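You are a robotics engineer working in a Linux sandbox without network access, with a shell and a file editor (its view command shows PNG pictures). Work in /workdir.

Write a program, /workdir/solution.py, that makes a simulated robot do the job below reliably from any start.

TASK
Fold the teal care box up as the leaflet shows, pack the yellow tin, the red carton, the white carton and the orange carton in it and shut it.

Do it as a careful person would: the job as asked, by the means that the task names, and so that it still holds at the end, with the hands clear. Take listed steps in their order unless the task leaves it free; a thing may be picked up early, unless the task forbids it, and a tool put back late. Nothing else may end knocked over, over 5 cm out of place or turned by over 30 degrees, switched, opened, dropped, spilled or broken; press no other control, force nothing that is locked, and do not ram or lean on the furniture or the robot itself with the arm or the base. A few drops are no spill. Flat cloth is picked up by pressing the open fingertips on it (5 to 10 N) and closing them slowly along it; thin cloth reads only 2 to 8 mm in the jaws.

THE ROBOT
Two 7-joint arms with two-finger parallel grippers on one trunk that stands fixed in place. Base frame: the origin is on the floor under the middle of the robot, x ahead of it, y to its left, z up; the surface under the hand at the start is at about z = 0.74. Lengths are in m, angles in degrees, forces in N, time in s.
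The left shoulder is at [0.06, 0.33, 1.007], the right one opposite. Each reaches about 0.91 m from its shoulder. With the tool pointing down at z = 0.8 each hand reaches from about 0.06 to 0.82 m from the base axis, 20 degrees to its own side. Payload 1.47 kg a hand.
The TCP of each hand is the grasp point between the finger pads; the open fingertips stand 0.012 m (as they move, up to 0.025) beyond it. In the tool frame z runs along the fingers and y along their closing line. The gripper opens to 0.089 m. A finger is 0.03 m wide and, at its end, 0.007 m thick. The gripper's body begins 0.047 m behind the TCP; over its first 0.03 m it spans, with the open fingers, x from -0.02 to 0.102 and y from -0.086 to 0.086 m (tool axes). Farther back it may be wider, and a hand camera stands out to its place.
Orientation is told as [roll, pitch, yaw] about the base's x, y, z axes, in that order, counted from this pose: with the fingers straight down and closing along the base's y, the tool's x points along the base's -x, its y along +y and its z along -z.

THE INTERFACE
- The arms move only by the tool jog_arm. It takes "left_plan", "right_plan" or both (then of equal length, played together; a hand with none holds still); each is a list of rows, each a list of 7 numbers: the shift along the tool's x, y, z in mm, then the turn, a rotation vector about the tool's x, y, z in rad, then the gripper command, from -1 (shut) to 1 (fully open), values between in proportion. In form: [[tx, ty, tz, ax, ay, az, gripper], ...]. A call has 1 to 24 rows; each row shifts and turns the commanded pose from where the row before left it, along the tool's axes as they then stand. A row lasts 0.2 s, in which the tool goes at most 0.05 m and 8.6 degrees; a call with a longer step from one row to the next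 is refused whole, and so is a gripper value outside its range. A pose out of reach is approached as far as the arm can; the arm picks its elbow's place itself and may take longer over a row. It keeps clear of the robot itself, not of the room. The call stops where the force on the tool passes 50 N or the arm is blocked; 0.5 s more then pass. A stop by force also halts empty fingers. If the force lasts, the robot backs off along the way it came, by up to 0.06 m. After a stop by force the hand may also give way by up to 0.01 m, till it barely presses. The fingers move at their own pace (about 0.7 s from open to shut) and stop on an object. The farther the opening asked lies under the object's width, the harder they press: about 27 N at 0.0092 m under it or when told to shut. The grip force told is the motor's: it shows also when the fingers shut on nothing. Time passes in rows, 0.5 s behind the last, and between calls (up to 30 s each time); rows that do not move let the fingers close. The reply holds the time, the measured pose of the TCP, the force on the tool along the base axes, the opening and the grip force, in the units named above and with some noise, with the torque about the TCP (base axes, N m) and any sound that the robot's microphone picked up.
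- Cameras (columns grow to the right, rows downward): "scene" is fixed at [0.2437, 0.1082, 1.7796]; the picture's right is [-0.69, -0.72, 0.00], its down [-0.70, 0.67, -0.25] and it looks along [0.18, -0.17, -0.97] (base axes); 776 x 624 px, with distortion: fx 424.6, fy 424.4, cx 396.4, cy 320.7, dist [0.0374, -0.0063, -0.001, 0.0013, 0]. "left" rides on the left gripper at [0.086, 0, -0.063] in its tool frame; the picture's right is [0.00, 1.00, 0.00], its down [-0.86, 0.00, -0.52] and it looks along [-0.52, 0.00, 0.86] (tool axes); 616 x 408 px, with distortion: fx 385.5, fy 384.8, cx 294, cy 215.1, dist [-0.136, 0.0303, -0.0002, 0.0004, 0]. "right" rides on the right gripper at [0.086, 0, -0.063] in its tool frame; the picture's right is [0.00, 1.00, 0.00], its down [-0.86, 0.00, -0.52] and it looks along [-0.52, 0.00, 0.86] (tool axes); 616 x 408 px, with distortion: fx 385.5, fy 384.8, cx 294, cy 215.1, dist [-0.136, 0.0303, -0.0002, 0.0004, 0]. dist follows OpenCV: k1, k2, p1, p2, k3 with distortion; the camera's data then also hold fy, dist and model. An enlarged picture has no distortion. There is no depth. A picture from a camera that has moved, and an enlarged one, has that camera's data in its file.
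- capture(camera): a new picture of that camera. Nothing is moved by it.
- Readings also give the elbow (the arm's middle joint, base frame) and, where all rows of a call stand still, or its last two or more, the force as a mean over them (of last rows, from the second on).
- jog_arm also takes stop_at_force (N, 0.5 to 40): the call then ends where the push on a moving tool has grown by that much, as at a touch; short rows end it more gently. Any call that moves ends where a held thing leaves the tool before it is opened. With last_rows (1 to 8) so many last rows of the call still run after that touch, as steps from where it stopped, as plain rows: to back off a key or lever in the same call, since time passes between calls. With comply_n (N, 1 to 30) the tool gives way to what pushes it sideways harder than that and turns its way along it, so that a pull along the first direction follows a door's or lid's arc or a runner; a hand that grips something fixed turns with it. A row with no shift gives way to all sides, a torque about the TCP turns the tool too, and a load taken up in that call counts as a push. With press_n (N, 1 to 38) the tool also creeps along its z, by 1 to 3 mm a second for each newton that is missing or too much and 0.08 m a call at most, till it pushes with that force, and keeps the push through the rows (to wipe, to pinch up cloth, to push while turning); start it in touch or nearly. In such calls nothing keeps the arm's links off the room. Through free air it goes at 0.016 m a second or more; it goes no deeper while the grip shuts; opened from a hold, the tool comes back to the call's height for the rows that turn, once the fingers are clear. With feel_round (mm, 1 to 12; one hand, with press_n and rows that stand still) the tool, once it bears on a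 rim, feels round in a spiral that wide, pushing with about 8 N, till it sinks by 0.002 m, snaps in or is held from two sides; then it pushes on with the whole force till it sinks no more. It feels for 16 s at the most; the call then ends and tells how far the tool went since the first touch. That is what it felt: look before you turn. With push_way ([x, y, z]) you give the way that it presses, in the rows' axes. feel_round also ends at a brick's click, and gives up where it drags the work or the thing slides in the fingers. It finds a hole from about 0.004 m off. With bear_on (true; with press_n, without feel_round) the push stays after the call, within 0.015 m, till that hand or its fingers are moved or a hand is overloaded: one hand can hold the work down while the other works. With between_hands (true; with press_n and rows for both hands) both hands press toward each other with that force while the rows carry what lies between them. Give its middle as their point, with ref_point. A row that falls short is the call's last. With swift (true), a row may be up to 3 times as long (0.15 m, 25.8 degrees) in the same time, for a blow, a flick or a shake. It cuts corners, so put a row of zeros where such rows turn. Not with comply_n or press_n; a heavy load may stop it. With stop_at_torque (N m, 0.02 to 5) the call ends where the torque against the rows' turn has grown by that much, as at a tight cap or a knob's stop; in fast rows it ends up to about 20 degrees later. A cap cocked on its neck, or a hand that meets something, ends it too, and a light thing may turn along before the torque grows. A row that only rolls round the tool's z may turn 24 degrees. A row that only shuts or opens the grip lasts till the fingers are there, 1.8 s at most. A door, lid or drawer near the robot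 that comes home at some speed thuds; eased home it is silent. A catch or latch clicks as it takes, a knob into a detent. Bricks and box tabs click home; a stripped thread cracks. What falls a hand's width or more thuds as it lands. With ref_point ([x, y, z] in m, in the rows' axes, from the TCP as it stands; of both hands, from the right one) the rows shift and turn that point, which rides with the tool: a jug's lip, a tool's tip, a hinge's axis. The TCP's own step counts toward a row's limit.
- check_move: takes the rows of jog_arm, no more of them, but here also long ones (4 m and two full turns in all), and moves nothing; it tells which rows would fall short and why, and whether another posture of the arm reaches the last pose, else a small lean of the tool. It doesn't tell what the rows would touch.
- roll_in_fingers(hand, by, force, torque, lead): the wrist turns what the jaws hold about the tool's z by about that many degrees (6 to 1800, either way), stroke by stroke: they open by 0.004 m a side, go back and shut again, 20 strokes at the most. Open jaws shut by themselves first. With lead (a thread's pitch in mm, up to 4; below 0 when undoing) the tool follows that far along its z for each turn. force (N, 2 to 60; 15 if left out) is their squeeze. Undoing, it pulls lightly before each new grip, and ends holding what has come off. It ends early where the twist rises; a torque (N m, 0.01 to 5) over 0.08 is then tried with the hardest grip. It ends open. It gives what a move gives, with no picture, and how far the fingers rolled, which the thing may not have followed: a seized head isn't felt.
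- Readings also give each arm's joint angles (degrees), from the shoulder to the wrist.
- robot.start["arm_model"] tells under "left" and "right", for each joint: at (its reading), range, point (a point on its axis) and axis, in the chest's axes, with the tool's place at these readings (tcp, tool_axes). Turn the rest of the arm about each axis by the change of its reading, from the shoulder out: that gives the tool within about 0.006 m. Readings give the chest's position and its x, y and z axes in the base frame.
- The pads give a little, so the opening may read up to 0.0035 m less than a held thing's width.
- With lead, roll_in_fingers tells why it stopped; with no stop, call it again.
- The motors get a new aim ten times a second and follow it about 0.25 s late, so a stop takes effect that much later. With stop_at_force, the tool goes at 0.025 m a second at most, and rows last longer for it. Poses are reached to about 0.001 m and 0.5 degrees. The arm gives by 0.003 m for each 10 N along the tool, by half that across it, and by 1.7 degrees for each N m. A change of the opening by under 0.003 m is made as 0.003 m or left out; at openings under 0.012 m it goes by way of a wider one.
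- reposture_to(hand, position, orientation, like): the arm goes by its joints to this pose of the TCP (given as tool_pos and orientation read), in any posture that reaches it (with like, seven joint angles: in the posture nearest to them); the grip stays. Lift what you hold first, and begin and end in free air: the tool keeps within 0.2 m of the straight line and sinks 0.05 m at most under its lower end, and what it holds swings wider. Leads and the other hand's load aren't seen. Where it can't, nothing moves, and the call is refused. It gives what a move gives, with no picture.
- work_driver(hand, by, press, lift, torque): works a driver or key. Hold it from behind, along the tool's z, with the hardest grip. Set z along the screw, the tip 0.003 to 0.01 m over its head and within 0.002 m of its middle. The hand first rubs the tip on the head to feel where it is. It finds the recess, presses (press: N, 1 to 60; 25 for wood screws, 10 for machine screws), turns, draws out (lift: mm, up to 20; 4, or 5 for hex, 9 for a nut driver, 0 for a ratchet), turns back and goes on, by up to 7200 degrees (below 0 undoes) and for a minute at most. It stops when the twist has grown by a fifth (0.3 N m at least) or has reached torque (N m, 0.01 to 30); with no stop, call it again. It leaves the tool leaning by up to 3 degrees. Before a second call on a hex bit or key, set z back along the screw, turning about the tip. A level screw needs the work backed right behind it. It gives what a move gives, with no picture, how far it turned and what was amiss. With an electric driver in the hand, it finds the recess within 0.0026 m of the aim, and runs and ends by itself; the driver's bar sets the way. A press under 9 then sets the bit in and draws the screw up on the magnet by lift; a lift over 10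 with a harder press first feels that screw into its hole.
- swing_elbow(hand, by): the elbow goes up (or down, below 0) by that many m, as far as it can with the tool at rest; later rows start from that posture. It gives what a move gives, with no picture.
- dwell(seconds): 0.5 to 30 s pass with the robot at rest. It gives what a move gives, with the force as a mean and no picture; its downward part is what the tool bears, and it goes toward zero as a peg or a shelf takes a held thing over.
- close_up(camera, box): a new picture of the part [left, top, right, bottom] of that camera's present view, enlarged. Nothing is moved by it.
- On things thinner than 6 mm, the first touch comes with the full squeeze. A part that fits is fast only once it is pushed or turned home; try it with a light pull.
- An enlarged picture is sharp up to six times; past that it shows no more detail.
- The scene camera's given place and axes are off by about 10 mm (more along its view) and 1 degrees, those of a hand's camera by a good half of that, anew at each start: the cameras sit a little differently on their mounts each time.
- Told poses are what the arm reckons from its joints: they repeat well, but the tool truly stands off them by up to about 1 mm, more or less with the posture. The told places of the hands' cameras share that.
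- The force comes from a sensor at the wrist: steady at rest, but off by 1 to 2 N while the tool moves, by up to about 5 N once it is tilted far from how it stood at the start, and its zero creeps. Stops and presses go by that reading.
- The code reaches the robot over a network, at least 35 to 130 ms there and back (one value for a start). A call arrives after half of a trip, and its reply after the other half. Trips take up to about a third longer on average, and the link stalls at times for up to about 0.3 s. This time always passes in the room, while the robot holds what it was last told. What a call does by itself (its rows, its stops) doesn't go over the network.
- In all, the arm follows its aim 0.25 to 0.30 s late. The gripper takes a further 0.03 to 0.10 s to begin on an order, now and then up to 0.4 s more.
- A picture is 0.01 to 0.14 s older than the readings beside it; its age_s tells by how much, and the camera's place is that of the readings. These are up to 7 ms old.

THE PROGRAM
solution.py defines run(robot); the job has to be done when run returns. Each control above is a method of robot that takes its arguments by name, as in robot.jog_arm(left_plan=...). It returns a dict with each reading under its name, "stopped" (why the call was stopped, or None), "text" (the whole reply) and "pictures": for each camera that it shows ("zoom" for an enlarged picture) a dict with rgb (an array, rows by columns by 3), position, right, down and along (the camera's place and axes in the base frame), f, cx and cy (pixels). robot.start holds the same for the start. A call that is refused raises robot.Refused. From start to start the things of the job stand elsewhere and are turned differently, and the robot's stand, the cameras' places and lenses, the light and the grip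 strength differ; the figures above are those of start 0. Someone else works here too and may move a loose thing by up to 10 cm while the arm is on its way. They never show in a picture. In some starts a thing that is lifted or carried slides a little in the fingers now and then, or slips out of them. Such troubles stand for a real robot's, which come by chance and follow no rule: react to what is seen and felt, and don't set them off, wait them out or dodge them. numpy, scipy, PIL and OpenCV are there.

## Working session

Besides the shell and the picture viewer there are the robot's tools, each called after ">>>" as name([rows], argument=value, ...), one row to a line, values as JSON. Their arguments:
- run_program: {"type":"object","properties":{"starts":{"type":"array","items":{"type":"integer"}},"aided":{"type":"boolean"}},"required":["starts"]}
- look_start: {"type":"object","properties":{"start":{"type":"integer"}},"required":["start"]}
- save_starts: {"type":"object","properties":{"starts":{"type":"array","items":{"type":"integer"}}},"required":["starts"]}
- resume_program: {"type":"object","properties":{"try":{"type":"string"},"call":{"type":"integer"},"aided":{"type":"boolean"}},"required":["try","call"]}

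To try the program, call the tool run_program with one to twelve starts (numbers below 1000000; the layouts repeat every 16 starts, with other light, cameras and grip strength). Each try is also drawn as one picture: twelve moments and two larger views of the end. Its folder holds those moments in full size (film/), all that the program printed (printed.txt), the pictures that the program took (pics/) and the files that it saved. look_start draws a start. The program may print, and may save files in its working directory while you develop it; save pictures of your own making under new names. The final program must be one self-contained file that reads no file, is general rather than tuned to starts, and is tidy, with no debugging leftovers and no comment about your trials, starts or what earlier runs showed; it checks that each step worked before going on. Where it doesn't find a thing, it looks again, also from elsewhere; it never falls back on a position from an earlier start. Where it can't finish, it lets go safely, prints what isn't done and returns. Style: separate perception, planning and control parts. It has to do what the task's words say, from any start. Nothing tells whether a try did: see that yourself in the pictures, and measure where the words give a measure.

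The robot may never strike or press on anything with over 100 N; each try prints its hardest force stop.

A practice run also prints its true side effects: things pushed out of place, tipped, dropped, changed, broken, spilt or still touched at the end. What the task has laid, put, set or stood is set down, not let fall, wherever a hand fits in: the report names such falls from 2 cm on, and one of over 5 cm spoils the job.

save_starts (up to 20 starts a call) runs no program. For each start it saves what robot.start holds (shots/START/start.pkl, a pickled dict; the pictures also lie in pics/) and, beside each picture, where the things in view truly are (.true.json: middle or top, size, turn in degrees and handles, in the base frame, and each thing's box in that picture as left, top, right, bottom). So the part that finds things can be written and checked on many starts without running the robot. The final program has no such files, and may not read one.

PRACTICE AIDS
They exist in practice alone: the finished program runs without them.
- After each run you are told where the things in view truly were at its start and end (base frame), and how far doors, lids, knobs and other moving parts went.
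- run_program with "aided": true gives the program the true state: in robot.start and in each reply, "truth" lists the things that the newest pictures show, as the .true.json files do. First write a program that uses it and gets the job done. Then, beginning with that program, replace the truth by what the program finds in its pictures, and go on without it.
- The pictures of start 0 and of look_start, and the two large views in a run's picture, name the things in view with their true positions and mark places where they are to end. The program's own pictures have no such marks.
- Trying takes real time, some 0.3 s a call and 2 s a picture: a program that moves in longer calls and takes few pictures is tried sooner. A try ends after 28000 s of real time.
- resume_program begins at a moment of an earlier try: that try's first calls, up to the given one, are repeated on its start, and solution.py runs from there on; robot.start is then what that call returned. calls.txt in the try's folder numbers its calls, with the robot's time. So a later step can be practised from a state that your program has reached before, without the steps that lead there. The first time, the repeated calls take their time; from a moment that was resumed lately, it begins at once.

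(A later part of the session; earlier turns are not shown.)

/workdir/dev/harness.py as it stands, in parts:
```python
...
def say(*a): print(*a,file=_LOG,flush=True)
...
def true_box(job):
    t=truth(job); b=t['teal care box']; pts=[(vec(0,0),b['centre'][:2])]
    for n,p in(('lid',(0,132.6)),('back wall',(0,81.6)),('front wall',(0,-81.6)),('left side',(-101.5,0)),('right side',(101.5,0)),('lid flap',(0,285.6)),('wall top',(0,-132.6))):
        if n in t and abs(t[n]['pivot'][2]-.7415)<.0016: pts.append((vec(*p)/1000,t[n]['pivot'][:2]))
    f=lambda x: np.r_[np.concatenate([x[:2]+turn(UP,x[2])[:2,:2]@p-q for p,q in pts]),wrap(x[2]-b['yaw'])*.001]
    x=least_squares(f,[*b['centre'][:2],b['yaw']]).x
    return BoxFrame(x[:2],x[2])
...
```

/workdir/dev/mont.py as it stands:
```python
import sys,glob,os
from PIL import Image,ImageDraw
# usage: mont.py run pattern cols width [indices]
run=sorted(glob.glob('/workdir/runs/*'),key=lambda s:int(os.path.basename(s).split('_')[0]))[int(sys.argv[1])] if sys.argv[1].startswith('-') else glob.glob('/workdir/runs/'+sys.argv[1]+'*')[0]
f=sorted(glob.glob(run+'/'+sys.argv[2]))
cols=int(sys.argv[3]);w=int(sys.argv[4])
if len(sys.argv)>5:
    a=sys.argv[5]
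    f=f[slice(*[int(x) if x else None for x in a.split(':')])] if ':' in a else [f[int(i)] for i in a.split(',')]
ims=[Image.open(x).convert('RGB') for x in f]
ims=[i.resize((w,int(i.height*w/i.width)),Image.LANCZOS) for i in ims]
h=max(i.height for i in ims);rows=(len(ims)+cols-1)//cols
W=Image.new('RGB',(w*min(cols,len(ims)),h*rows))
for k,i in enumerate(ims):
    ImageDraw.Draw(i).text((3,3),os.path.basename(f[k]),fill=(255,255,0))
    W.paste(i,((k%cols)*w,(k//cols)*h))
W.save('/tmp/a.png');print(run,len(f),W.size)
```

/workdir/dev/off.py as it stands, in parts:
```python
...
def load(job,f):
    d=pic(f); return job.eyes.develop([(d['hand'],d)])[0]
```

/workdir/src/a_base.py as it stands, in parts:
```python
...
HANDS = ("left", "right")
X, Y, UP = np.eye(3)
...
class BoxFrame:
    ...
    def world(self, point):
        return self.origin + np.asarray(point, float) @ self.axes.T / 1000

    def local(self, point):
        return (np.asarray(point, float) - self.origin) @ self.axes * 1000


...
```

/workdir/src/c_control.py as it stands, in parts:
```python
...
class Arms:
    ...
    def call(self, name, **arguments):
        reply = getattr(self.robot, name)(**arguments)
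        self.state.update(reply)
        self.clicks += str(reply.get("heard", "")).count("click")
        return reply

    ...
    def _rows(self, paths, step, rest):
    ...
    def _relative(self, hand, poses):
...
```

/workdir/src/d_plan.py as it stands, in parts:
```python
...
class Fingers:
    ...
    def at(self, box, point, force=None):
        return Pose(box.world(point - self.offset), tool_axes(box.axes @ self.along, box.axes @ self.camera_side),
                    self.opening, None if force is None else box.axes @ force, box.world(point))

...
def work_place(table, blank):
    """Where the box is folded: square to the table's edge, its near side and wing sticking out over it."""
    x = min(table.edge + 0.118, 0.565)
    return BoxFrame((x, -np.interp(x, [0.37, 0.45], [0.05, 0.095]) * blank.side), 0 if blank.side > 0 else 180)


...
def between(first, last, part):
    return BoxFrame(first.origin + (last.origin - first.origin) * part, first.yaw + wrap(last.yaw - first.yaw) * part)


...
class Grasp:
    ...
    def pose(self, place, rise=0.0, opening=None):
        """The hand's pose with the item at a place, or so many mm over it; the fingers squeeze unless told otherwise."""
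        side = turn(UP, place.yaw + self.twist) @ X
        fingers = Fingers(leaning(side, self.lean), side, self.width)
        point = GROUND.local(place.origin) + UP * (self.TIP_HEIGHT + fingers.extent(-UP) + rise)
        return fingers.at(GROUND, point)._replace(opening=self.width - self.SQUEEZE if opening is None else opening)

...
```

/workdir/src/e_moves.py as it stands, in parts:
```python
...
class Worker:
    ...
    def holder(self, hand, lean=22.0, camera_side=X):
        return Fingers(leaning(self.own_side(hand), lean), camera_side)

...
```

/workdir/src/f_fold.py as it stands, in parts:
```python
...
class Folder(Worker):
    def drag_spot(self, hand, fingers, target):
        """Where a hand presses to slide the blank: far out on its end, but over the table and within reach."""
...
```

>>> run_program(starts=[34,36,37,38,39,41], aided=true)

```text
start 34: the program ran to its end; ended at 524 s after 294 calls; force stops 0; side effects: none; picture: runs/072_start34/film.png
truly, at the start (base frame, m): teal care box middle [0.523, 0.029, 0.741], turned 156.0 degrees; yellow tin middle [0.381, 0.363, 0.75], turned -128.0 degrees; teal care box inside top [0.522, 0.027, 0.743], turned 156.0 degrees; red carton middle [0.524, 0.33, 0.75], turned -150.0 degrees; white carton middle [0.427, -0.373, 0.749], turned 114.0 degrees; orange carton middle [0.708, -0.258, 0.75], turned 23.0 degrees; teal care box lid middle [0.438, -0.163, 0.741], turned to 0.0 degrees (shut 90.0, open 0.0); teal care box back wall middle [0.48, -0.069, 0.741], turned to -0.0 degrees (shut 90.0, open 0.0); teal care box inner wall middle [0.59, 0.179, 0.741], turned to -0.0 degrees (shut 90.0, open 0.0); teal care box lid flap middle [0.399, -0.252, 0.741], turned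 to 0.0 degrees (shut 90.0, open 0.0); teal care box right lid wing middle [0.33, -0.118, 0.741], turned to 0.0 degrees (shut 90.0, open 0.0); teal care box wall top middle [0.578, 0.153, 0.741], turned to -0.0 degrees (shut 90.0, open 0.0); teal care box left lid wing middle [0.544, -0.213, 0.741], turned to 0.0 degrees (shut 90.0, open 0.0); teal care box front wall middle [0.567, 0.127, 0.741], turned to -0.0 degrees (shut 90.0, open 0.0); teal care box right back ear middle [0.364, -0.017, 0.741], turned to 0.0 degrees (shut 90.0, open 0.0); teal care box right front ear middle [0.45, 0.179, 0.741], turned to -0.0 degrees (shut 90.0, open 0.0)
truly, at the end (base frame, m): teal care box middle [0.423, 0.082, 0.741], turned 179.0 degrees; teal care box inside top [0.423, 0.08, 0.743], turned 179.0 degrees; teal care box wall top middle [0.423, 0.161, 0.793], turned to 87.8 degrees (shut 90.0, open 0.0); teal care box front wall middle [0.424, 0.164, 0.767], turned to 89.4 degrees (shut 90.0, open 0.0); teal care box inner wall middle [0.423, 0.157, 0.768], turned to 91.4 degrees (shut 90.0, open 0.0); teal care box lid flap middle [0.423, 0.152, 0.768], turned to 86.1 degrees (shut 90.0, open 0.0); teal care box lid middle [0.423, 0.075, 0.791], turned to 93.5 degrees (shut 90.0, open 0.0); teal care box back wall middle [0.422, -0.001, 0.767], turned to 87.6 degrees (shut 90.0, open 0.0); teal care box left lid wing middle [0.519, 0.077, 0.771], turned to 91.0 degrees (shut 90.0, open 0.0); teal care box right lid wing middle [0.326, 0.079, 0.771], turned to 89.7 degrees (shut 90.0, open 0.0); teal care box right side middle [0.321, 0.083, 0.767], turned to 89.4 degrees (shut 90.0, open 0.0); teal care box left side middle [0.525, 0.081, 0.767], turned to 89.4 degrees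 (shut 90.0, open 0.0)
truly, parts that move: teal care box lid turns from 90 (shut) to 0 (open) degrees: 0 at the start, -0.7 to 93.5 on the way, 93.5 at the end; teal care box back wall turns from 90 (shut) to 0 (open) degrees: -0 at the start, -0 to 90.5 on the way, 87.6 at the end; teal care box inner wall turns from 90 (shut) to 0 (open) degrees: -0 at the start, -0 to 109.1 on the way, 91.4 at the end; teal care box lid flap turns from 90 (shut) to 0 (open) degrees: 0 at the start, -0.1 to 99.6 on the way, 86.1 at the end; teal care box right lid wing turns from 90 (shut) to 0 (open) degrees: 0 at the start, 0 to 172 on the way, 89.7 at the end; teal care box wall top turns from 90 (shut) to 0 (open) degrees: -0 at the start, -0.2 to 113.8 on the way, 87.8 at the end; teal care box left lid wing turns from 90 (shut) to 0 (open) degrees: 0 at the start, 0 to 172 on the way, 91 at the end; teal care box front wall turns from 90 (shut) to 0 (open) degrees: -0 at the start, -0 to 90.5 on the way, 89.4 at the end

start 36: the program ran to its end; ended at 554 s after 296 calls; force stops 0; side effects: none; picture: runs/072_start36/film.png
truly, at the start (base frame, m): teal care box middle [0.537, 0.105, 0.741], turned 15.0 degrees; yellow tin middle [0.447, 0.487, 0.75], turned -149.0 degrees; teal care box inside top [0.537, 0.107, 0.743], turned 15.0 degrees; red carton middle [0.567, 0.496, 0.75], turned -151.0 degrees; white carton middle [0.677, -0.329, 0.749], turned -83.0 degrees; orange carton middle [0.546, -0.284, 0.75], turned 22.0 degrees; teal care box left lid wing middle [0.369, 0.28, 0.741], turned to 0.0 degrees (shut 90.0, open 0.0); teal care box left front ear middle [0.443, -0.032, 0.741], turned to -0.0 degrees (shut 90.0, open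 0.0); teal care box left back ear middle [0.387, 0.175, 0.741], turned to 0.0 degrees (shut 90.0, open 0.0); teal care box lid middle [0.483, 0.307, 0.741], turned to 0.0 degrees (shut 90.0, open 0.0); teal care box lid flap middle [0.457, 0.401, 0.741], turned to 0.0 degrees (shut 90.0, open 0.0); teal care box left side middle [0.415, 0.072, 0.741], turned to 0.0 degrees (shut 90.0, open 0.0); teal care box back wall middle [0.509, 0.208, 0.741], turned to -0.0 degrees (shut 90.0, open 0.0); teal care box inner wall middle [0.58, -0.054, 0.741], turned to -0.0 degrees (shut 90.0, open 0.0); teal care box wall top middle [0.573, -0.027, 0.741], turned to -0.0 degrees (shut 90.0, open 0.0); teal care box front wall middle [0.565, 0.001, 0.741], turned to -0.0 degrees (shut 90.0, open 0.0)
truly, at the end (base frame, m): teal care box inside top [0.469, -0.098, 0.743], turned 1.0 degrees; teal care box wall top middle [0.47, -0.178, 0.793], turned to 87.8 degrees (shut 90.0, open 0.0); teal care box front wall middle [0.47, -0.182, 0.767], turned to 89.4 degrees (shut 90.0, open 0.0); teal care box inner wall middle [0.47, -0.175, 0.768], turned to 91.4 degrees (shut 90.0, open 0.0); teal care box lid flap middle [0.47, -0.17, 0.766], turned to 85.3 degrees (shut 90.0, open 0.0); teal care box lid middle [0.469, -0.093, 0.79], turned to 94.5 degrees (shut 90.0, open 0.0); teal care box back wall middle [0.469, -0.017, 0.767], turned to 87.6 degrees (shut 90.0, open 0.0); teal care box right lid wing middle [0.566, -0.094, 0.77], turned to 91.3 degrees (shut 90.0, open 0.0); teal care box left lid wing middle [0.372, -0.096, 0.77], turned to 90.3 degrees (shut 90.0, open 0.0); teal care box right side middle [0.571, -0.099, 0.767], turned to 89.7 degrees (shut 90.0, open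 0.0); teal care box left side middle [0.368, -0.101, 0.767], turned to 89.8 degrees (shut 90.0, open 0.0)
truly, parts that move: teal care box left lid wing turns from 90 (shut) to 0 (open) degrees: 0 at the start, 0 to 172 on the way, 90.3 at the end; teal care box left front ear turns from 90 (shut) to 0 (open) degrees: -0 at the start, -78.8 to 147.5 on the way, 89.6 at the end; teal care box left back ear turns from 90 (shut) to 0 (open) degrees: 0 at the start, -78.8 to 172.1 on the way, 89.5 at the end; teal care box lid turns from 90 (shut) to 0 (open) degrees: 0 at the start, -0.7 to 94.5 on the way, 94.5 at the end; teal care box lid flap turns from 90 (shut) to 0 (open) degrees: 0 at the start, 0 to 103.4 on the way, 85.3 at the end; teal care box left side turns from 90 (shut) to 0 (open) degrees: 0 at the start, 0 to 161.6 on the way, 89.8 at the end; teal care box back wall turns from 90 (shut) to 0 (open) degrees: -0 at the start, -0.1 to 90.5 on the way, 87.6 at the end; teal care box inner wall turns from 90 (shut) to 0 (open) degrees: -0 at the start, -0.2 to 109.8 on the way, 91.4 at the end

start 37: the program ran to its end; ended at 53 s after 35 calls; force stops 1, the hardest at 50 N; side effects: care box inner is still touched; care box lid is still touched; picture: runs/072_start37/film.png
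truly, at the start (base frame, m): teal care box middle [0.457, -0.02, 0.741], turned 33.0 degrees; yellow tin middle [0.618, 0.363, 0.75], turned -50.0 degrees; teal care box inside top [0.456, -0.019, 0.743], turned 33.0 degrees; red carton middle [0.634, 0.24, 0.75], turned -156.0 degrees; white carton middle [0.446, -0.386, 0.749], turned -40.0 degrees; orange carton middle [0.451, -0.491, 0.75], turned 157.0 degrees; teal care box left front ear middle [0.409, -0.18, 0.741], turned to -0.0 degrees (shut 90.0, open 0.0); teal care box inner wall middle [0.546, -0.158, 0.741], turned to -0.0 degrees (shut 90.0, open 0.0); teal care box wall top middle [0.531, -0.135, 0.741], turned to -0.0 degrees (shut 90.0, open 0.0); teal care box right lid wing middle [0.439, 0.221, 0.741], turned to 0.0 degrees (shut 90.0, open 0.0); teal care box right back ear middle [0.505, 0.138, 0.741], turned to 0.0 degrees (shut 90.0, open 0.0); teal care box front wall middle [0.515, -0.11, 0.741], turned to -0.0 degrees (shut 90.0, open 0.0); teal care box lid middle [0.343, 0.155, 0.741], turned to -0.0 degrees (shut 90.0, open 0.0); teal care box back wall middle [0.398, 0.07, 0.741], turned to -0.0 degrees (shut 90.0, open 0.0); teal care box lid flap middle [0.289, 0.237, 0.741], turned to 0.0 degrees (shut 90.0, open 0.0); teal care box right side middle [0.563, 0.049, 0.741], turned to 0.0 degrees (shut 90.0, open 0.0)
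truly, at the end (base frame, m): teal care box middle [0.448, -0.048, 0.742], turned 19.0 degrees; yellow tin middle [0.618, 0.363, 0.75], turned -50.0 degrees; teal care box inside top [0.448, -0.046, 0.743], turned 19.0 degrees; red carton middle [0.517, 0.413, 0.75], turned -156.0 degrees; orange carton middle [0.451, -0.491, 0.75], turned 157.0 degrees; teal care box inner wall middle [0.502, -0.203, 0.741], turned to 0.1 degrees (shut 90.0, open 0.0); teal care box wall top middle [0.493, -0.177, 0.742], turned to -0.1 degrees (shut 90.0, open 0.0); teal care box front wall middle [0.484, -0.149, 0.742], turned to 0.0 degrees (shut 90.0, open 0.0); teal care box right lid wing middle [0.489, 0.191, 0.742], turned to 0.3 degrees (shut 90.0, open 0.0); teal care box lid flap middle [0.348, 0.242, 0.742], turned to 0.2 degrees (shut 90.0, open 0.0); teal care box lid middle [0.38, 0.15, 0.741], turned to 0.0 degrees (shut 90.0, open 0.0); teal care box left front ear middle [0.364, -0.191, 0.742], turned to 0.0 degrees (shut 90.0, open 0.0); teal care box right front ear middle [0.604, -0.108, 0.742], turned to 0.0 degrees (shut 90.0, open 0.0); teal care box back wall middle [0.413, 0.053, 0.742], turned to -0.0 degrees (shut 90.0, open 0.0); teal care box right back ear middle [0.533, 0.095, 0.742], turned to 0.0 degrees (shut 90.0, open 0.0); teal care box left lid wing middle [0.268, 0.115, 0.741], turned to 0.0 degrees (shut 90.0, open 0.0)
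truly, parts that move: teal care box left front ear turns from 90 (shut) to 0 (open) degrees: -0 at the start, -0 to -0 on the way, 0 at the end; teal care box inner wall turns from 90 (shut) to 0 (open) degrees: -0 at the start, -0 to 0.1 on the way, 0.1 at the end; teal care box wall top turns from 90 (shut) to 0 (open) degrees: -0 at the start, -0.1 to -0 on the way, -0.1 at the end; teal care box right lid wing turns from 90 (shut) to 0 (open) degrees: 0 at the start, 0 to 0.3 on the way, 0.3 at the end; teal care box right back ear turns from 90 (shut) to 0 (open) degrees: 0 at the start, 0 to 0 on the way, 0 at the end; teal care box front wall turns from 90 (shut) to 0 (open) degrees: -0 at the start, -0 to -0 on the way, 0 at the end; teal care box lid turns from 90 (shut) to 0 (open) degrees: -0 at the start, -0 to -0 on the way, 0 at the end; teal care box back wall turns from 90 (shut) to 0 (open) degrees: -0 at the start, -0 to -0 on the way, -0 at the end

start 38: the program ran to its end; ended at 493 s after 277 calls; force stops 0; side effects: none; picture: runs/072_start38/film.png
truly, at the start (base frame, m): teal care box middle [0.525, -0.103, 0.741], turned 43.0 degrees; yellow tin middle [0.673, 0.363, 0.75], turned -144.0 degrees; teal care box inside top [0.524, -0.102, 0.743], turned 43.0 degrees; red carton middle [0.588, 0.189, 0.75], turned 174.0 degrees; white carton middle [0.685, -0.463, 0.749], turned 23.0 degrees; orange carton middle [0.548, -0.413, 0.75], turned -178.0 degrees; teal care box lid flap middle [0.314, 0.12, 0.741], turned to 0.0 degrees (shut 90.0, open 0.0); teal care box lid middle [0.381, 0.049, 0.741], turned to -0.0 degrees (shut 90.0, open 0.0); teal care box right lid wing middle [0.464, 0.132, 0.741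], turned to 0.0 degrees (shut 90.0, open 0.0); teal care box back wall middle [0.451, -0.025, 0.741], turned to -0.0 degrees (shut 90.0, open 0.0); teal care box left lid wing middle [0.294, -0.029, 0.741], turned to 0.0 degrees (shut 90.0, open 0.0); teal care box right back ear middle [0.544, 0.062, 0.741], turned to 0.0 degrees (shut 90.0, open 0.0); teal care box left back ear middle [0.359, -0.113, 0.741], turned to 0.0 degrees (shut 90.0, open 0.0); teal care box right side middle [0.617, -0.016, 0.741], turned to -0.0 degrees (shut 90.0, open 0.0)
truly, at the end (base frame, m): teal care box middle [0.47, -0.097, 0.741], turned -1.0 degrees; teal care box inside top [0.47, -0.096, 0.743], turned -1.0 degrees; teal care box wall top middle [0.469, -0.176, 0.793], turned to 86.4 degrees (shut 90.0, open 0.0); teal care box front wall middle [0.469, -0.179, 0.767], turned to 89.4 degrees (shut 90.0, open 0.0); teal care box inner wall middle [0.469, -0.172, 0.768], turned to 92.8 degrees (shut 90.0, open 0.0); teal care box lid flap middle [0.469, -0.167, 0.767], turned to 85.8 degrees (shut 90.0, open 0.0); teal care box lid middle [0.471, -0.09, 0.79], turned to 93.9 degrees (shut 90.0, open 0.0); teal care box back wall middle [0.472, -0.015, 0.767], turned to 87.6 degrees (shut 90.0, open 0.0); teal care box left lid wing middle [0.374, -0.092, 0.771], turned to 90.4 degrees (shut 90.0, open 0.0); teal care box right lid wing middle [0.567, -0.094, 0.771], turned to 91.0 degrees (shut 90.0, open 0.0); teal care box left side middle [0.369, -0.096, 0.767], turned to 89.7 degrees (shut 90.0, open 0.0); teal care box right side middle [0.572, -0.099, 0.767], turned to 89.7 degrees (shut 90.0, open 0.0)
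truly, parts that move: teal care box lid flap turns from 90 (shut) to 0 (open) degrees: 0 at the start, -0.1 to 102.9 on the way, 85.8 at the end; teal care box lid turns from 90 (shut) to 0 (open) degrees: -0 at the start, -0.7 to 93.9 on the way, 93.9 at the end; teal care box right lid wing turns from 90 (shut) to 0 (open) degrees: 0 at the start, 0 to 172 on the way, 91 at the end; teal care box back wall turns from 90 (shut) to 0 (open) degrees: -0 at the start, -0.1 to 90.5 on the way, 87.6 at the end; teal care box left lid wing turns from 90 (shut) to 0 (open) degrees: 0 at the start, 0 to 172 on the way, 90.4 at the end; teal care box right back ear turns from 90 (shut) to 0 (open) degrees: 0 at the start, -76.9 to 172 on the way, 89.5 at the end; teal care box left back ear turns from 90 (shut) to 0 (open) degrees: 0 at the start, -78.8 to 172 on the way, 89.5 at the end; teal care box right side turns from 90 (shut) to 0 (open) degrees: -0 at the start, -0 to 161 on the way, 89.7 at the end

start 39: the program ran to its end; ended at 506 s after 270 calls; force stops 0; side effects: none; picture: runs/072_start39/film.png
truly, at the start (base frame, m): teal care box middle [0.598, -0.069, 0.741], turned -17.0 degrees; yellow tin middle [0.471, 0.448, 0.75], turned -26.0 degrees; teal care box inside top [0.599, -0.068, 0.743], turned -17.0 degrees; red carton middle [0.643, 0.349, 0.75], turned 72.0 degrees; white carton middle [0.626, -0.445, 0.749], turned 98.0 degrees; orange carton middle [0.697, -0.34, 0.75], turned 78.0 degrees; teal care box left front ear middle [0.446, -0.136, 0.741], turned to -0.0 degrees (shut 90.0, open 0.0); teal care box left lid wing middle [0.548, 0.168, 0.741], turned to 0.0 degrees (shut 90.0, open 0.0); teal care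 box left back ear middle [0.508, 0.069, 0.741], turned to 0.0 degrees (shut 90.0, open 0.0); teal care box inner wall middle [0.551, -0.227, 0.741], turned to -0.0 degrees (shut 90.0, open 0.0); teal care box wall top middle [0.559, -0.2, 0.741], turned to -0.0 degrees (shut 90.0, open 0.0); teal care box front wall middle [0.567, -0.172, 0.741], turned to -0.0 degrees (shut 90.0, open 0.0); teal care box left side middle [0.477, -0.033, 0.741], turned to 0.0 degrees (shut 90.0, open 0.0); teal care box lid middle [0.659, 0.131, 0.741], turned to 0.0 degrees (shut 90.0, open 0.0); teal care box back wall middle [0.629, 0.033, 0.741], turned to -0.0 degrees (shut 90.0, open 0.0); teal care box right front ear middle [0.689, -0.209, 0.741], turned to -0.0 degrees (shut 90.0, open 0.0)
truly, at the end (base frame, m): teal care box inside top [0.514, -0.096, 0.743], turned -1.0 degrees; teal care box wall top middle [0.513, -0.177, 0.793], turned to 88.2 degrees (shut 90.0, open 0.0); teal care box front wall middle [0.513, -0.18, 0.767], turned to 89.4 degrees (shut 90.0, open 0.0); teal care box inner wall middle [0.513, -0.173, 0.768], turned to 90.9 degrees (shut 90.0, open 0.0); teal care box lid flap middle [0.513, -0.168, 0.766], turned to 85.4 degrees (shut 90.0, open 0.0); teal care box lid middle [0.514, -0.091, 0.79], turned to 94.3 degrees (shut 90.0, open 0.0); teal care box back wall middle [0.516, -0.016, 0.767], turned to 87.6 degrees (shut 90.0, open 0.0); teal care box left lid wing middle [0.417, -0.092, 0.77], turned to 89.6 degrees (shut 90.0, open 0.0); teal care box right lid wing middle [0.611, -0.095, 0.77], turned to 91.3 degrees (shut 90.0, open 0.0); teal care box left side middle [0.413, -0.096, 0.767], turned to 89.8 degrees (shut 90.0, open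 0.0); teal care box right side middle [0.616, -0.1, 0.767], turned to 89.7 degrees (shut 90.0, open 0.0)
truly, parts that move: teal care box left front ear turns from 90 (shut) to 0 (open) degrees: -0 at the start, -78.8 to 149.2 on the way, 89.6 at the end; teal care box left lid wing turns from 90 (shut) to 0 (open) degrees: 0 at the start, 0 to 172 on the way, 89.6 at the end; teal care box left back ear turns from 90 (shut) to 0 (open) degrees: 0 at the start, -78.8 to 172 on the way, 89.5 at the end; teal care box inner wall turns from 90 (shut) to 0 (open) degrees: -0 at the start, -0 to 110.9 on the way, 90.9 at the end; teal care box wall top turns from 90 (shut) to 0 (open) degrees: -0 at the start, -0.1 to 115.8 on the way, 88.2 at the end; teal care box front wall turns from 90 (shut) to 0 (open) degrees: -0 at the start, -0 to 90.6 on the way, 89.4 at the end; teal care box left side turns from 90 (shut) to 0 (open) degrees: 0 at the start, 0 to 161.4 on the way, 89.8 at the end; teal care box lid turns from 90 (shut) to 0 (open) degrees: 0 at the start, -0.7 to 94.3 on the way, 94.3 at the end

start 41: the program ran to its end; ended at 503 s after 278 calls; force stops 0; side effects: none; picture: runs/072_start41/film.png
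truly, at the start (base frame, m): teal care box middle [0.392, -0.059, 0.741], turned 13.0 degrees; yellow tin middle [0.447, 0.395, 0.75], turned 1.0 degrees; teal care box inside top [0.391, -0.058, 0.743], turned 13.0 degrees; red carton middle [0.465, 0.306, 0.75], turned -135.0 degrees; white carton middle [0.415, -0.505, 0.749], turned 161.0 degrees; orange carton middle [0.557, -0.384, 0.75], turned -154.0 degrees; teal care box inner wall middle [0.428, -0.22, 0.741], turned to -0.0 degrees (shut 90.0, open 0.0); teal care box wall top middle [0.421, -0.192, 0.741], turned to -0.0 degrees (shut 90.0, open 0.0); teal care box front wall middle [0.415, -0.164, 0.741], turned to -0.0 degrees (shut 90.0, open 0.0); teal care box right front ear middle [0.539, -0.136, 0.741], turned to -0.0 degrees (shut 90.0, open 0.0); teal care box right lid wing middle [0.459, 0.174, 0.741], turned to 0.0 degrees (shut 90.0, open 0.0); teal care box right back ear middle [0.492, 0.073, 0.741], turned to 0.0 degrees (shut 90.0, open 0.0); leaflet middle [0.748, -0.135, 0.873], turned -78.0 degrees; teal care box left front ear middle [0.291, -0.192, 0.741], turned to -0.0 degrees (shut 90.0, open 0.0); teal care box right side middle [0.516, -0.032, 0.741], turned to 0.0 degrees (shut 90.0, open 0.0); teal care box lid middle [0.346, 0.145, 0.741], turned to -0.0 degrees (shut 90.0, open 0.0)
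truly, at the end (base frame, m): teal care box middle [0.372, -0.053, 0.741], turned 0.0 degrees; teal care box wall top middle [0.372, -0.132, 0.793], turned to 89.8 degrees (shut 90.0, open 0.0); teal care box front wall middle [0.371, -0.135, 0.767], turned to 89.4 degrees (shut 90.0, open 0.0); teal care box inner wall middle [0.372, -0.128, 0.767], turned to 89.4 degrees (shut 90.0, open 0.0); teal care box lid flap middle [0.372, -0.123, 0.767], turned to 85.7 degrees (shut 90.0, open 0.0); teal care box lid middle [0.372, -0.046, 0.79], turned to 94.1 degrees (shut 90.0, open 0.0); teal care box back wall middle [0.373, 0.03, 0.767], turned to 87.6 degrees (shut 90.0, open 0.0); teal care box left lid wing middle [0.275, -0.048, 0.77], turned to 90.3 degrees (shut 90.0, open 0.0); teal care box right lid wing middle [0.469, -0.049, 0.77], turned to 91.2 degrees (shut 90.0, open 0.0); teal care box left side middle [0.27, -0.052, 0.767], turned to 89.5 degrees (shut 90.0, open 0.0); teal care box right side middle [0.474, -0.054, 0.767], turned to 89.5 degrees (shut 90.0, open 0.0); leaflet middle [0.748, -0.135, 0.873], turned -78.0 degrees
truly, parts that move: teal care box inner wall turns from 90 (shut) to 0 (open) degrees: -0 at the start, -0 to 110.4 on the way, 89.4 at the end; teal care box wall top turns from 90 (shut) to 0 (open) degrees: -0 at the start, -0.2 to 113.4 on the way, 89.8 at the end; teal care box front wall turns from 90 (shut) to 0 (open) degrees: -0 at the start, -0.1 to 90.5 on the way, 89.4 at the end; teal care box right front ear turns from 90 (shut) to 0 (open) degrees: -0 at the start, -77.5 to 148.4 on the way, 89.6 at the end; teal care box right lid wing turns from 90 (shut) to 0 (open) degrees: 0 at the start, 0 to 172 on the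 way, 91.2 at the end; teal care box right back ear turns from 90 (shut) to 0 (open) degrees: 0 at the start, -77.5 to 172 on the way, 89.5 at the end; teal care box left front ear turns from 90 (shut) to 0 (open) degrees: -0 at the start, -78.8 to 148 on the way, 89.6 at the end; teal care box right side turns from 90 (shut) to 0 (open) degrees: 0 at the start, 0 to 161.1 on the way, 89.5 at the end
```

```bash
cd /workdir; W=190 dev/lg 072_start37 -16 | head -9; W=190 dev/lg 072_start37 -1;  cat > /tmp/t.py <<'E'
import pickle,numpy as np
np.set_printoptions(precision=3,suppress=True,linewidth=200)
L=pickle.load(open(f'/workdir/runs/072_start37/log.pkl','rb'))
for e in L[-7:]:
    s=e[3]; print(e[0],e[1],[ (s[h+'_tool_pos'],s[h+'_joint angles']) for h in('left','right')],s['left_ft_force'],s['right_ft_force'])
E
python3 /tmp/t.py; for s in 34 36 38 39 41; do echo "#### $s"; dev/lg 072_start$s '== ck|Trace|Trouble|   !' | sed 's/== ck //; s/ call//; s/ t [0-9.]*//; s/the commanded.*//' | cut -c1-100 | tr '\n' ';' ; echo;  dev/lg 072_start$s 'roll_inner<fold' | wc -l; done
```

```text
 File "solution.py", line 1761, in experiment
    def experiment(job): steps(job)
                         ~~~~~^^^^^
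  File "solution.py", line 1745, in steps
    step(); checkpoint(job,f's{i+1}')
    ~~~~^^
  File "solution.py", line 1608, in straighten
    self.drag(target)
    ~~~~~~~~~^^^^^^^^

26 jog_arm [([0.4634, 0.4095, 1.0438], [-25.9, -33.6, 10.6, 143.9, 19.5, 43.7, -26.7]), ([0.4791, -0.3595, 1.1213], [12.9, -35.9, -13.8, 134.8, -10.4, 49.2, 4.0])] [-0.2, 0.8, -0.3] [0.5, -0.1, -1.0]
28 jog_arm [([0.3691, 0.1983, 1.0141], [-12.1, -59.5, 35.4, 155.8, 29.3, 52.5, 2.5]), ([0.3688, -0.1213, 1.0145], [18.6, -39.3, 21.2, 149.8, -4.4, 45.7, 40.7])] [0.1, 0.5, -0.3] [0.7, -0.3, -0.3]
29 jog_arm [([0.3693, 0.1984, 1.0143], [-12.1, -59.4, 35.4, 155.8, 29.3, 52.5, 2.5]), ([0.3689, -0.1215, 1.0145], [18.6, -39.3, 21.1, 149.8, -4.4, 45.7, 40.6])] [-0.1, 0.4, -0.1] [0.7, -0.1, -0.5]
30 reposture_to [([0.3688, 0.1986, 1.0148], [31.3, -48.1, -1.0, 156.4, -18.6, 49.4, 40.0]), ([0.369, -0.1216, 1.0146], [18.6, -39.3, 21.1, 149.8, -4.4, 45.7, 40.6])] [0.1, 0.1, 0.3] [0.5, 0.0, -0.3]
33 jog_arm [([0.3608, 0.234, 0.7721], [40.5, -6.5, -23.7, 166.2, 17.6, 12.6, 32.7]), ([0.5473, -0.1616, 0.7717], [16.4, 27.2, -0.4, 114.9, 14.9, 41.5, -28.4])] [-0.1, 0.2, -0.1] [0.5, 0.3, -0.1]
34 jog_arm [([0.3607, 0.2341, 0.7661], [42.8, -4.7, -25.0, 165.7, 22.7, 11.7, 28.8]), ([0.5473, -0.1615, 0.7663], [16.5, 27.9, -0.4, 114.9, 14.7, 40.8, -28.3])] [-4.3, 1.4, 20.5] [1.8, 0.7, 9.9]
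35 jog_arm [([0.4203, 0.2214, 0.7669], [42.3, 6.2, -25.4, 151.0, 31.8, 21.0, 4.2]), ([0.4824, -0.2117, 0.7671], [15.1, 16.1, -2.2, 134.2, 20.4, 32.0, -21.2])] [0.6, -0.3, 1.5] [-0.1, -0.8, 1.6]
#### 34
s1 15;s2 58;s3 75;s4 103;   ! ['heard: click, click'];s5 143;s6 151;s7 178;s8 183;s9 267;   ! ['stopped in row 4 (right hand): the held thing left the tool; ;s10 294;
9
#### 36
s1 15;s2 76;s3 95;s4 121;   ! ['heard: click, click'];s5 155;s6 163;s7 190;s8 195;s9 265;   ! ['stopped in row 3 (left hand): the held thing left the tool; ;s10 296;
3
#### 38
s1 15;   ! ['stopped in row 7 (left hand): the held thing left the tool; ;s2 61;s3 78;s4 106;   ! ['heard: click, click'];s5 138;s6 146;s7 173;s8 178;s9 248;   ! ['stopped in row 1 (left hand): the held thing left the tool; ;s10 277;
3
#### 39
s1 15;s2 51;s3 68;s4 96;   ! ['heard: click, click'];s5 128;s6 136;s7 163;s8 168;s9 240;s10 270;
3
#### 41
s1 15;s2 48;s3 67;s4 95;   ! ['heard: click, click'];s5 134;s6 142;s7 169;s8 174;s9 250;s10 278;
9
```

```bash
cd /workdir && python3 dev/mont.py 072_start37 'film/*.png' 3 520 -5:
```

```text
/workdir/runs/072_start37 5 (1560, 650)
```

View /tmp/a.png

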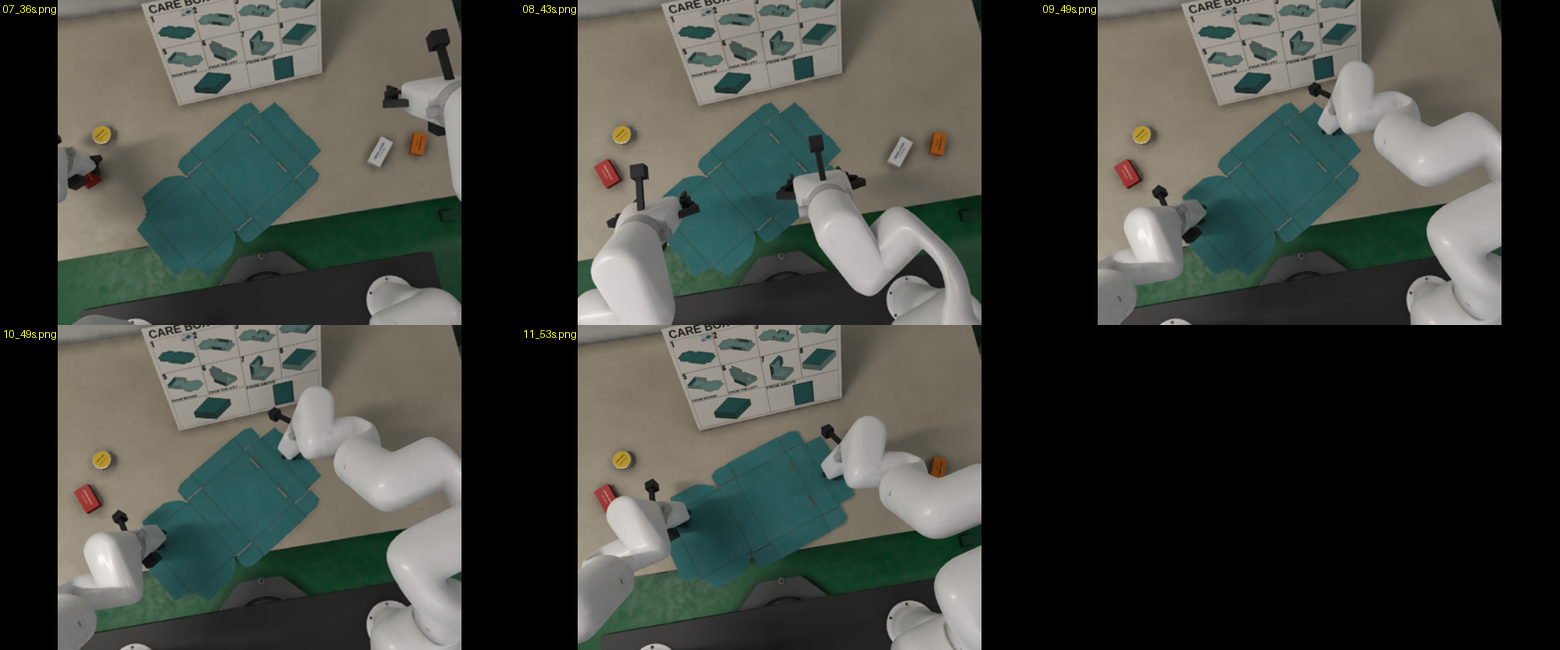

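```bash
cd /workdir && W=260 dev/lg 072_start37 '^3[3-5] |   !|Trouble'; cat > /tmp/t.py <<'E'
import pickle,glob,numpy as np,os
# all calls with tip near the table under load and where j2 is small
for r in sorted(glob.glob('/workdir/runs/07[02]*')):
    L=pickle.load(open(r+'/log.pkl','rb')); out=[]
    for a,b in zip(L,L[1:]):
        for h in('left','right'):
            ja,jb=np.array(a[3][h+'_joint angles']),np.array(b[3][h+'_joint angles'])
            if b[1]=='jog_arm' and ja[1]*jb[1]<=0 and max(a[3][h+'_tool_pos'][2],b[3][h+'_tool_pos'][2])<0.79 and np.abs(ja-jb).max()>1: out.append((b[0],h[0],round(ja[2]),round(jb[2])))
    print(os.path.basename(r),out)
E
python3 /tmp/t.py; python3 -c "
import pickle;s=pickle.load(open('/workdir/shots/5/start.pkl','rb'));import pprint;m=s['arm_model']['left'];print(m)"
```

```text
33 49s drag<straighten |L [60 260.5 7.9] F[0 0.2 -0.1] w0 |F [0.5 -164.3 7.5] F[0.6 0 -0.1] w0 |
34 50s drag<straighten |L [59.9 260.6 1.9] F[-2.8 3.5 20.5] w0 |F [0.5 -164.3 2.1] F[1.9 -0.4 9.9] w0 |
35 53s drag<straighten! |L [101.7 217.8 2.7] F[0.3 -0.6 1.5] w0 |F [-80.1 -171 2.9] F[-0.5 -0.6 1.6] w0 | d[-21 -19] -14
   ! ['stopped in row 14 (left hand): the force on the tool passed its limit at 50 N (the readings are from after the stop); the commanded pose is now the measured one']
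    raise Trouble("the arm met something: " + why)
<run_path>.Trouble: the arm met something: stopped in row 14 (left hand): the force on the tool passed its limit at 50 N (the readings are from after the stop); the commanded pose is now the measured one
070_start32 [(22, 'l', 8, 0), (23, 'l', 0, 0), (33, 'l', 16, -3), (104, 'l', -26, -22)]
070_start33 []
070_start40 []
070_start42 []
072_start34 [(34, 'r', -9, -9), (79, 'l', -22, -18)]
072_start36 [(99, 'r', -19, -19)]
072_start37 [(35, 'l', -25, -25)]
072_start38 [(82, 'r', 3, 2)]
072_start39 []
072_start41 [(33, 'r', -10, -7), (39, 'r', -10, -9), (40, 'r', -9, -9), (71, 'r', -16, -18), (83, 'l', 13, 14), (85, 'l', 14, 13), (86, 'l', 13, 6), (165, 'l', -60, -63)]
{'at': [61.19, -24.17, -22.71, 120.26, -9.21, 82.36, -138.4], 'range': [[-175.0, 175.0], [-116.0, 118.0], [-175.0, 175.0], [-3.0, 181.0], [-175.0, 175.0], [-95.0, 178.0], [-175.0, 175.0]], 'point': [[0.06, 0.33, 0.0], [0.06, 0.33, 0.0], [0.0022, 0.4351, 0.2673], [0.0412, 0.4062, 0.2871], [0.3112, 0.1836, 0.3173], [0.3112, 0.1836, 0.3173], [0.3681, 0.1333, 0.2202]], 'axis': [[0.0, 0.0, -1.0], [0.8762, 0.4819, 0.0], [0.1973, -0.3587, -0.9123], [0.6386, 0.7531, -0.158], [-0.7419, 0.6571, 0.1335], [0.6631, 0.7485, 0.0006], [0.0, -0.0007, 1.0]], 'slides': [False, False, False, False, False, False, False], 'tcp': [0.3681, 0.1334, 0.0704], 'tool_axes': [[-1.0, -0.0011, 0.0], [-0.0011, 1.0, 0.0007], [0.0, 0.0007, -1.0]]}
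```

```bash
cd /workdir && cat > dev/x20.py <<'E'
def experiment(job):
    arms=job.arms
    job.box=true_box(job); box=job.box; target=work_place(job.table,box)
    fingers = {hand: job.holder(hand, 10) for hand in HANDS}
    spots = {hand: job.drag_spot(hand, fingers[hand], target) for hand in HANDS}
    frames = [between(box, target, part) for part in np.linspace(0, 1.1, 7)]
    paths = {hand: [] for hand in HANDS}
    for before, frame in zip(frames, frames[1:]):
        for hand, spot in spots.items():
            step = spot - frame.local(before.world(spot))
            way = step / max(np.linalg.norm(step), 0.7)
            paths[hand].append(fingers[hand].at(frame, spot + way * 2, -UP * 14 + way * 6))
    plans=arms._rows(paths,0.008,0)
    for i in range(0,len(plans['left']),2):
        r=arms.call('jog_arm',**{h+'_plan':arms._relative(h,p[i:i+2]) for h,p in plans.items()})
        say('   ',i,r['left_joint angles'],np.round(arms.aims['left'].position*1000-arms.pose('left').position*1000,1))
        if r['stopped']: break
E
python3 dev/build.py x20.py 072_start37 s1 072_start37 34
```

```text
/workdir/runs/072_start37/ck_s1.pkl call 34
```

>>> resume_program(try="072_start37", call=34, aided=true)

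```text
start 37: the program ran to its end; ended at 64 s after 14 calls; force stops 0; side effects: care box inner is still touched; care box lid is still touched; care box flap is still touched; picture: runs/073_start37/film.png
truly, at the start (base frame, m): teal care box middle [0.457, -0.02, 0.741], turned 33.0 degrees; yellow tin middle [0.618, 0.363, 0.75], turned -50.0 degrees; teal care box inside top [0.456, -0.019, 0.743], turned 33.0 degrees; red carton middle [0.634, 0.24, 0.75], turned -156.0 degrees; white carton middle [0.446, -0.386, 0.749], turned -40.0 degrees; orange carton middle [0.451, -0.491, 0.75], turned 157.0 degrees; teal care box left front ear middle [0.409, -0.18, 0.741], turned to -0.0 degrees (shut 90.0, open 0.0); teal care box inner wall middle [0.546, -0.158, 0.741], turned to -0.0 degrees (shut 90.0, open 0.0); teal care box wall top middle [0.531, -0.135, 0.741], turned to -0.0 degrees (shut 90.0, open 0.0); teal care box right lid wing middle [0.439, 0.221, 0.741], turned to 0.0 degrees (shut 90.0, open 0.0); teal care box right back ear middle [0.505, 0.138, 0.741], turned to 0.0 degrees (shut 90.0, open 0.0); teal care box front wall middle [0.515, -0.11, 0.741], turned to -0.0 degrees (shut 90.0, open 0.0); teal care box lid middle [0.343, 0.155, 0.741], turned to -0.0 degrees (shut 90.0, open 0.0); teal care box back wall middle [0.398, 0.07, 0.741], turned to -0.0 degrees (shut 90.0, open 0.0); teal care box lid flap middle [0.289, 0.237, 0.741], turned to 0.0 degrees (shut 90.0, open 0.0); teal care box right side middle [0.563, 0.049, 0.741], turned to 0.0 degrees (shut 90.0, open 0.0)
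truly, at the end (base frame, m): teal care box middle [0.426, -0.065, 0.742], turned 3.0 degrees; yellow tin middle [0.618, 0.363, 0.75], turned -50.0 degrees; teal care box inside top [0.426, -0.063, 0.743], turned 3.0 degrees; red carton middle [0.517, 0.413, 0.75], turned -156.0 degrees; white carton middle [0.446, -0.386, 0.749], turned -40.0 degrees; orange carton middle [0.451, -0.491, 0.75], turned 157.0 degrees; teal care box inner wall middle [0.434, -0.229, 0.741], turned to 0.1 degrees (shut 90.0, open 0.0); teal care box wall top middle [0.432, -0.201, 0.741], turned to -0.1 degrees (shut 90.0, open 0.0); teal care box right lid wing middle [0.532, 0.153, 0.742], turned to 0.1 degrees (shut 90.0, open 0.0); teal care box lid flap middle [0.411, 0.242, 0.741], turned to 0.1 degrees (shut 90.0, open 0.0); teal care box left front ear middle [0.304, -0.178, 0.742], turned to 0.0 degrees (shut 90.0, open 0.0); teal care box front wall middle [0.431, -0.172, 0.742], turned to -0.0 degrees (shut 90.0, open 0.0); teal care box lid middle [0.416, 0.145, 0.741], turned to 0.0 degrees (shut 90.0, open 0.0); teal care box right back ear middle [0.548, 0.048, 0.742], turned to 0.0 degrees (shut 90.0, open 0.0); teal care box left side middle [0.299, -0.071, 0.742], turned to 0.0 degrees (shut 90.0, open 0.0); teal care box back wall middle [0.421, 0.043, 0.742], turned to -0.0 degrees (shut 90.0, open 0.0)
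truly, parts that move: teal care box left front ear turns from 90 (shut) to 0 (open) degrees: -0 at the start, -0 to -0 on the way, 0 at the end; teal care box inner wall turns from 90 (shut) to 0 (open) degrees: -0 at the start, -0 to 0.1 on the way, 0.1 at the end; teal care box wall top turns from 90 (shut) to 0 (open) degrees: -0 at the start, -0.1 to -0 on the way, -0.1 at the end; teal care box right lid wing turns from 90 (shut) to 0 (open) degrees: 0 at the start, 0 to 0.1 on the way, 0.1 at the end; teal care box right back ear turns from 90 (shut) to 0 (open) degrees: 0 at the start, 0 to 0 on the way, 0 at the end; teal care box front wall turns from 90 (shut) to 0 (open) degrees: -0 at the start, -0 to -0 on the way, -0 at the end; teal care box lid turns from 90 (shut) to 0 (open) degrees: -0 at the start, -0.1 to 0.1 on the way, 0 at the end; teal care box back wall turns from 90 (shut) to 0 (open) degrees: -0 at the start, -0.1 to -0 on the way, -0 at the end
```

```bash
cd /workdir && W=400 dev/lg 073 -40 | sed 's/|F.*//' | paste - - | cut -c1-170
```

```text
35 51s  |L [63.4 265.9 2.3] F[-3.7 -4.8 10.2] w0 	    0 [42.0, -4.8, -25.9, 165.6, 22.1, 12.4, 26.2] [-3.2  3.5 -5.3]
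36 52s  |L [69.6 273.2 2.4] F[-3.4 -5.1 10.4] w0 	    2 [41.7, -5.1, -27.5, 165.5, 23.4, 12.9, 21.3] [-2.6  3.2 -5. ]
37 53s  |L [76.1 280.1 2.4] F[-3.5 -5 11.1] w0 	    4 [40.8, -5.1, -28.7, 165.3, 23.1, 13.5, 18.4] [-2.6  3.4 -4.5]
38 54s  |L [82.8 287.4 2.6] F[-3 -4.4 9.3] w0 	    6 [40.5, -5.2, -30.4, 165.2, 24.4, 14.0, 13.5] [-2.4  2.9 -4.2]
39 55s  |L [91.5 282.1 2.1] F[-5.6 2.2 15.2] w0 	    8 [41.1, -2.9, -31.1, 162.4, 25.4, 15.8, 9.5] [-0.3  1.1 -3.8]
40 56s  |L [100.9 275.1 2.3] F[-4.3 4.4 15.7] w0 	    10 [41.6, -0.5, -31.6, 159.4, 28.3, 17.7, 4.3] [ 0.3  0.1 -4.1]
41 57s  |L [110.2 265.9 2.1] F[-4.5 5 16.2] w0 	    12 [41.5, 2.2, -31.3, 156.1, 31.0, 19.8, -0.7] [ 0.  -0.8 -3.9]
42 58s  |L [118.9 256.1 2.2] F[-3.8 5 13.8] w0 	    14 [41.2, 4.6, -30.8, 153.1, 31.6, 21.6, -3.7] [-0.  -0.7 -4.1]
43 59s  |L [126.9 245.4 2.5] F[-3.8 5 14.7] w0 	    16 [40.6, 7.1, -29.9, 149.9, 32.8, 23.6, -7.3] [ 0.  -1.4 -4.5]
44 60s  |L [134.4 234.1 2.5] F[-2.2 6.7 15.9] w0 	    18 [43.5, 9.9, -32.5, 146.5, 34.7, 25.9, -11.1] [ 0.2 -1.2 -4.6]
45 61s  |L [141.8 222.4 2.4] F[-2 6.4 14.5] w0 	    20 [42.6, 12.1, -31.5, 143.4, 35.0, 27.8, -13.5] [ 0.1 -2.4 -4.7]
46 62s  |L [148.5 209.2 2.6] F[-2.3 6.6 16] w0 	    22 [41.9, 14.5, -30.4, 140.0, 35.1, 29.6, -15.7] [-0.2 -1.9 -5.1]
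47 63s  |L [154.3 195.7 2.4] F[-0.4 6.5 13.8] w0 	    24 [40.8, 16.7, -29.2, 136.7, 35.3, 31.6, -18.2] [-0.3 -2.6 -5.1]
48 64s  |L [159.6 181.4 2.2] F[-0.8 5.7 13.4] w0 	    26 [40.4, 18.9, -28.3, 133.3, 34.8, 33.4, -19.6] [-0.4 -2.  -5.1]
```

```bash
cd /workdir && sed -i 's/^    spots = .*/    spots = {"left": vec(60,260,3.4), "right": vec(0,-165,3.4)}/' dev/x20.py && python3 dev/build.py x20.py 072_start37 s1 072_start37 34
```

```text
/workdir/runs/072_start37/ck_s1.pkl call 34
```

>>> resume_program(try="072_start37", call=34)

```text
start 37: the program ran to its end; ended at 50 s after 0 calls; force stops 0; side effects: care box inner is still touched; care box lid is still touched; picture: runs/074_start37/film.png
truly, at the start (base frame, m): teal care box middle [0.457, -0.02, 0.741], turned 33.0 degrees; yellow tin middle [0.618, 0.363, 0.75], turned -50.0 degrees; teal care box inside top [0.456, -0.019, 0.743], turned 33.0 degrees; red carton middle [0.634, 0.24, 0.75], turned -156.0 degrees; white carton middle [0.446, -0.386, 0.749], turned -40.0 degrees; orange carton middle [0.451, -0.491, 0.75], turned 157.0 degrees; teal care box left front ear middle [0.409, -0.18, 0.741], turned to -0.0 degrees (shut 90.0, open 0.0); teal care box inner wall middle [0.546, -0.158, 0.741], turned to -0.0 degrees (shut 90.0, open 0.0); teal care box wall top middle [0.531, -0.135, 0.741], turned to -0.0 degrees (shut 90.0, open 0.0); teal care box right lid wing middle [0.439, 0.221, 0.741], turned to 0.0 degrees (shut 90.0, open 0.0); teal care box right back ear middle [0.505, 0.138, 0.741], turned to 0.0 degrees (shut 90.0, open 0.0); teal care box front wall middle [0.515, -0.11, 0.741], turned to -0.0 degrees (shut 90.0, open 0.0); teal care box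 lid middle [0.343, 0.155, 0.741], turned to -0.0 degrees (shut 90.0, open 0.0); teal care box back wall middle [0.398, 0.07, 0.741], turned to -0.0 degrees (shut 90.0, open 0.0); teal care box lid flap middle [0.289, 0.237, 0.741], turned to 0.0 degrees (shut 90.0, open 0.0); teal care box right side middle [0.563, 0.049, 0.741], turned to 0.0 degrees (shut 90.0, open 0.0)
truly, at the end (base frame, m): teal care box middle [0.457, -0.02, 0.742], turned 33.0 degrees; yellow tin middle [0.618, 0.363, 0.75], turned -50.0 degrees; teal care box inside top [0.456, -0.019, 0.743], turned 33.0 degrees; red carton middle [0.517, 0.413, 0.75], turned -156.0 degrees; teal care box inner wall middle [0.546, -0.158, 0.741], turned to 0.0 degrees (shut 90.0, open 0.0); teal care box wall top middle [0.531, -0.135, 0.741], turned to 0.0 degrees (shut 90.0, open 0.0); teal care box front wall middle [0.515, -0.11, 0.741], turned to -0.0 degrees (shut 90.0, open 0.0); teal care box lid flap middle [0.289, 0.237, 0.741], turned to 0.2 degrees (shut 90.0, open 0.0); teal care box right lid wing middle [0.439, 0.221, 0.741], turned to 0.1 degrees (shut 90.0, open 0.0); teal care box lid middle [0.343, 0.155, 0.741], turned to -0.0 degrees (shut 90.0, open 0.0); teal care box left front ear middle [0.409, -0.18, 0.742], turned to -0.0 degrees (shut 90.0, open 0.0); teal care box right front ear middle [0.622, -0.041, 0.741], turned to 0.0 degrees (shut 90.0, open 0.0); teal care box back wall middle [0.398, 0.07, 0.741], turned to -0.0 degrees (shut 90.0, open 0.0); teal care box right back ear middle [0.505, 0.138, 0.741], turned to 0.0 degrees (shut 90.0, open 0.0); teal care box left lid wing middle [0.243, 0.094, 0.741], turned to 0.0 degrees (shut 90.0, open 0.0); teal care box left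 side middle [0.35, -0.09, 0.742], turned to -0.0 degrees (shut 90.0, open 0.0)
truly, parts that move: teal care box left front ear turns from 90 (shut) to 0 (open) degrees: -0 at the start, -0 to -0 on the way, -0 at the end; teal care box inner wall turns from 90 (shut) to 0 (open) degrees: -0 at the start, -0 to -0 on the way, 0 at the end; teal care box wall top turns from 90 (shut) to 0 (open) degrees: -0 at the start, -0 to -0 on the way, 0 at the end; teal care box right lid wing turns from 90 (shut) to 0 (open) degrees: 0 at the start, 0 to 0.1 on the way, 0.1 at the end; teal care box right back ear turns from 90 (shut) to 0 (open) degrees: 0 at the start, 0 to 0 on the way, 0 at the end; teal care box front wall turns from 90 (shut) to 0 (open) degrees: -0 at the start, -0 to -0 on the way, -0 at the end; teal care box lid turns from 90 (shut) to 0 (open) degrees: -0 at the start, -0 to -0 on the way, -0 at the end; teal care box back wall turns from 90 (shut) to 0 (open) degrees: -0 at the start, -0 to -0 on the way, -0 at the end
```

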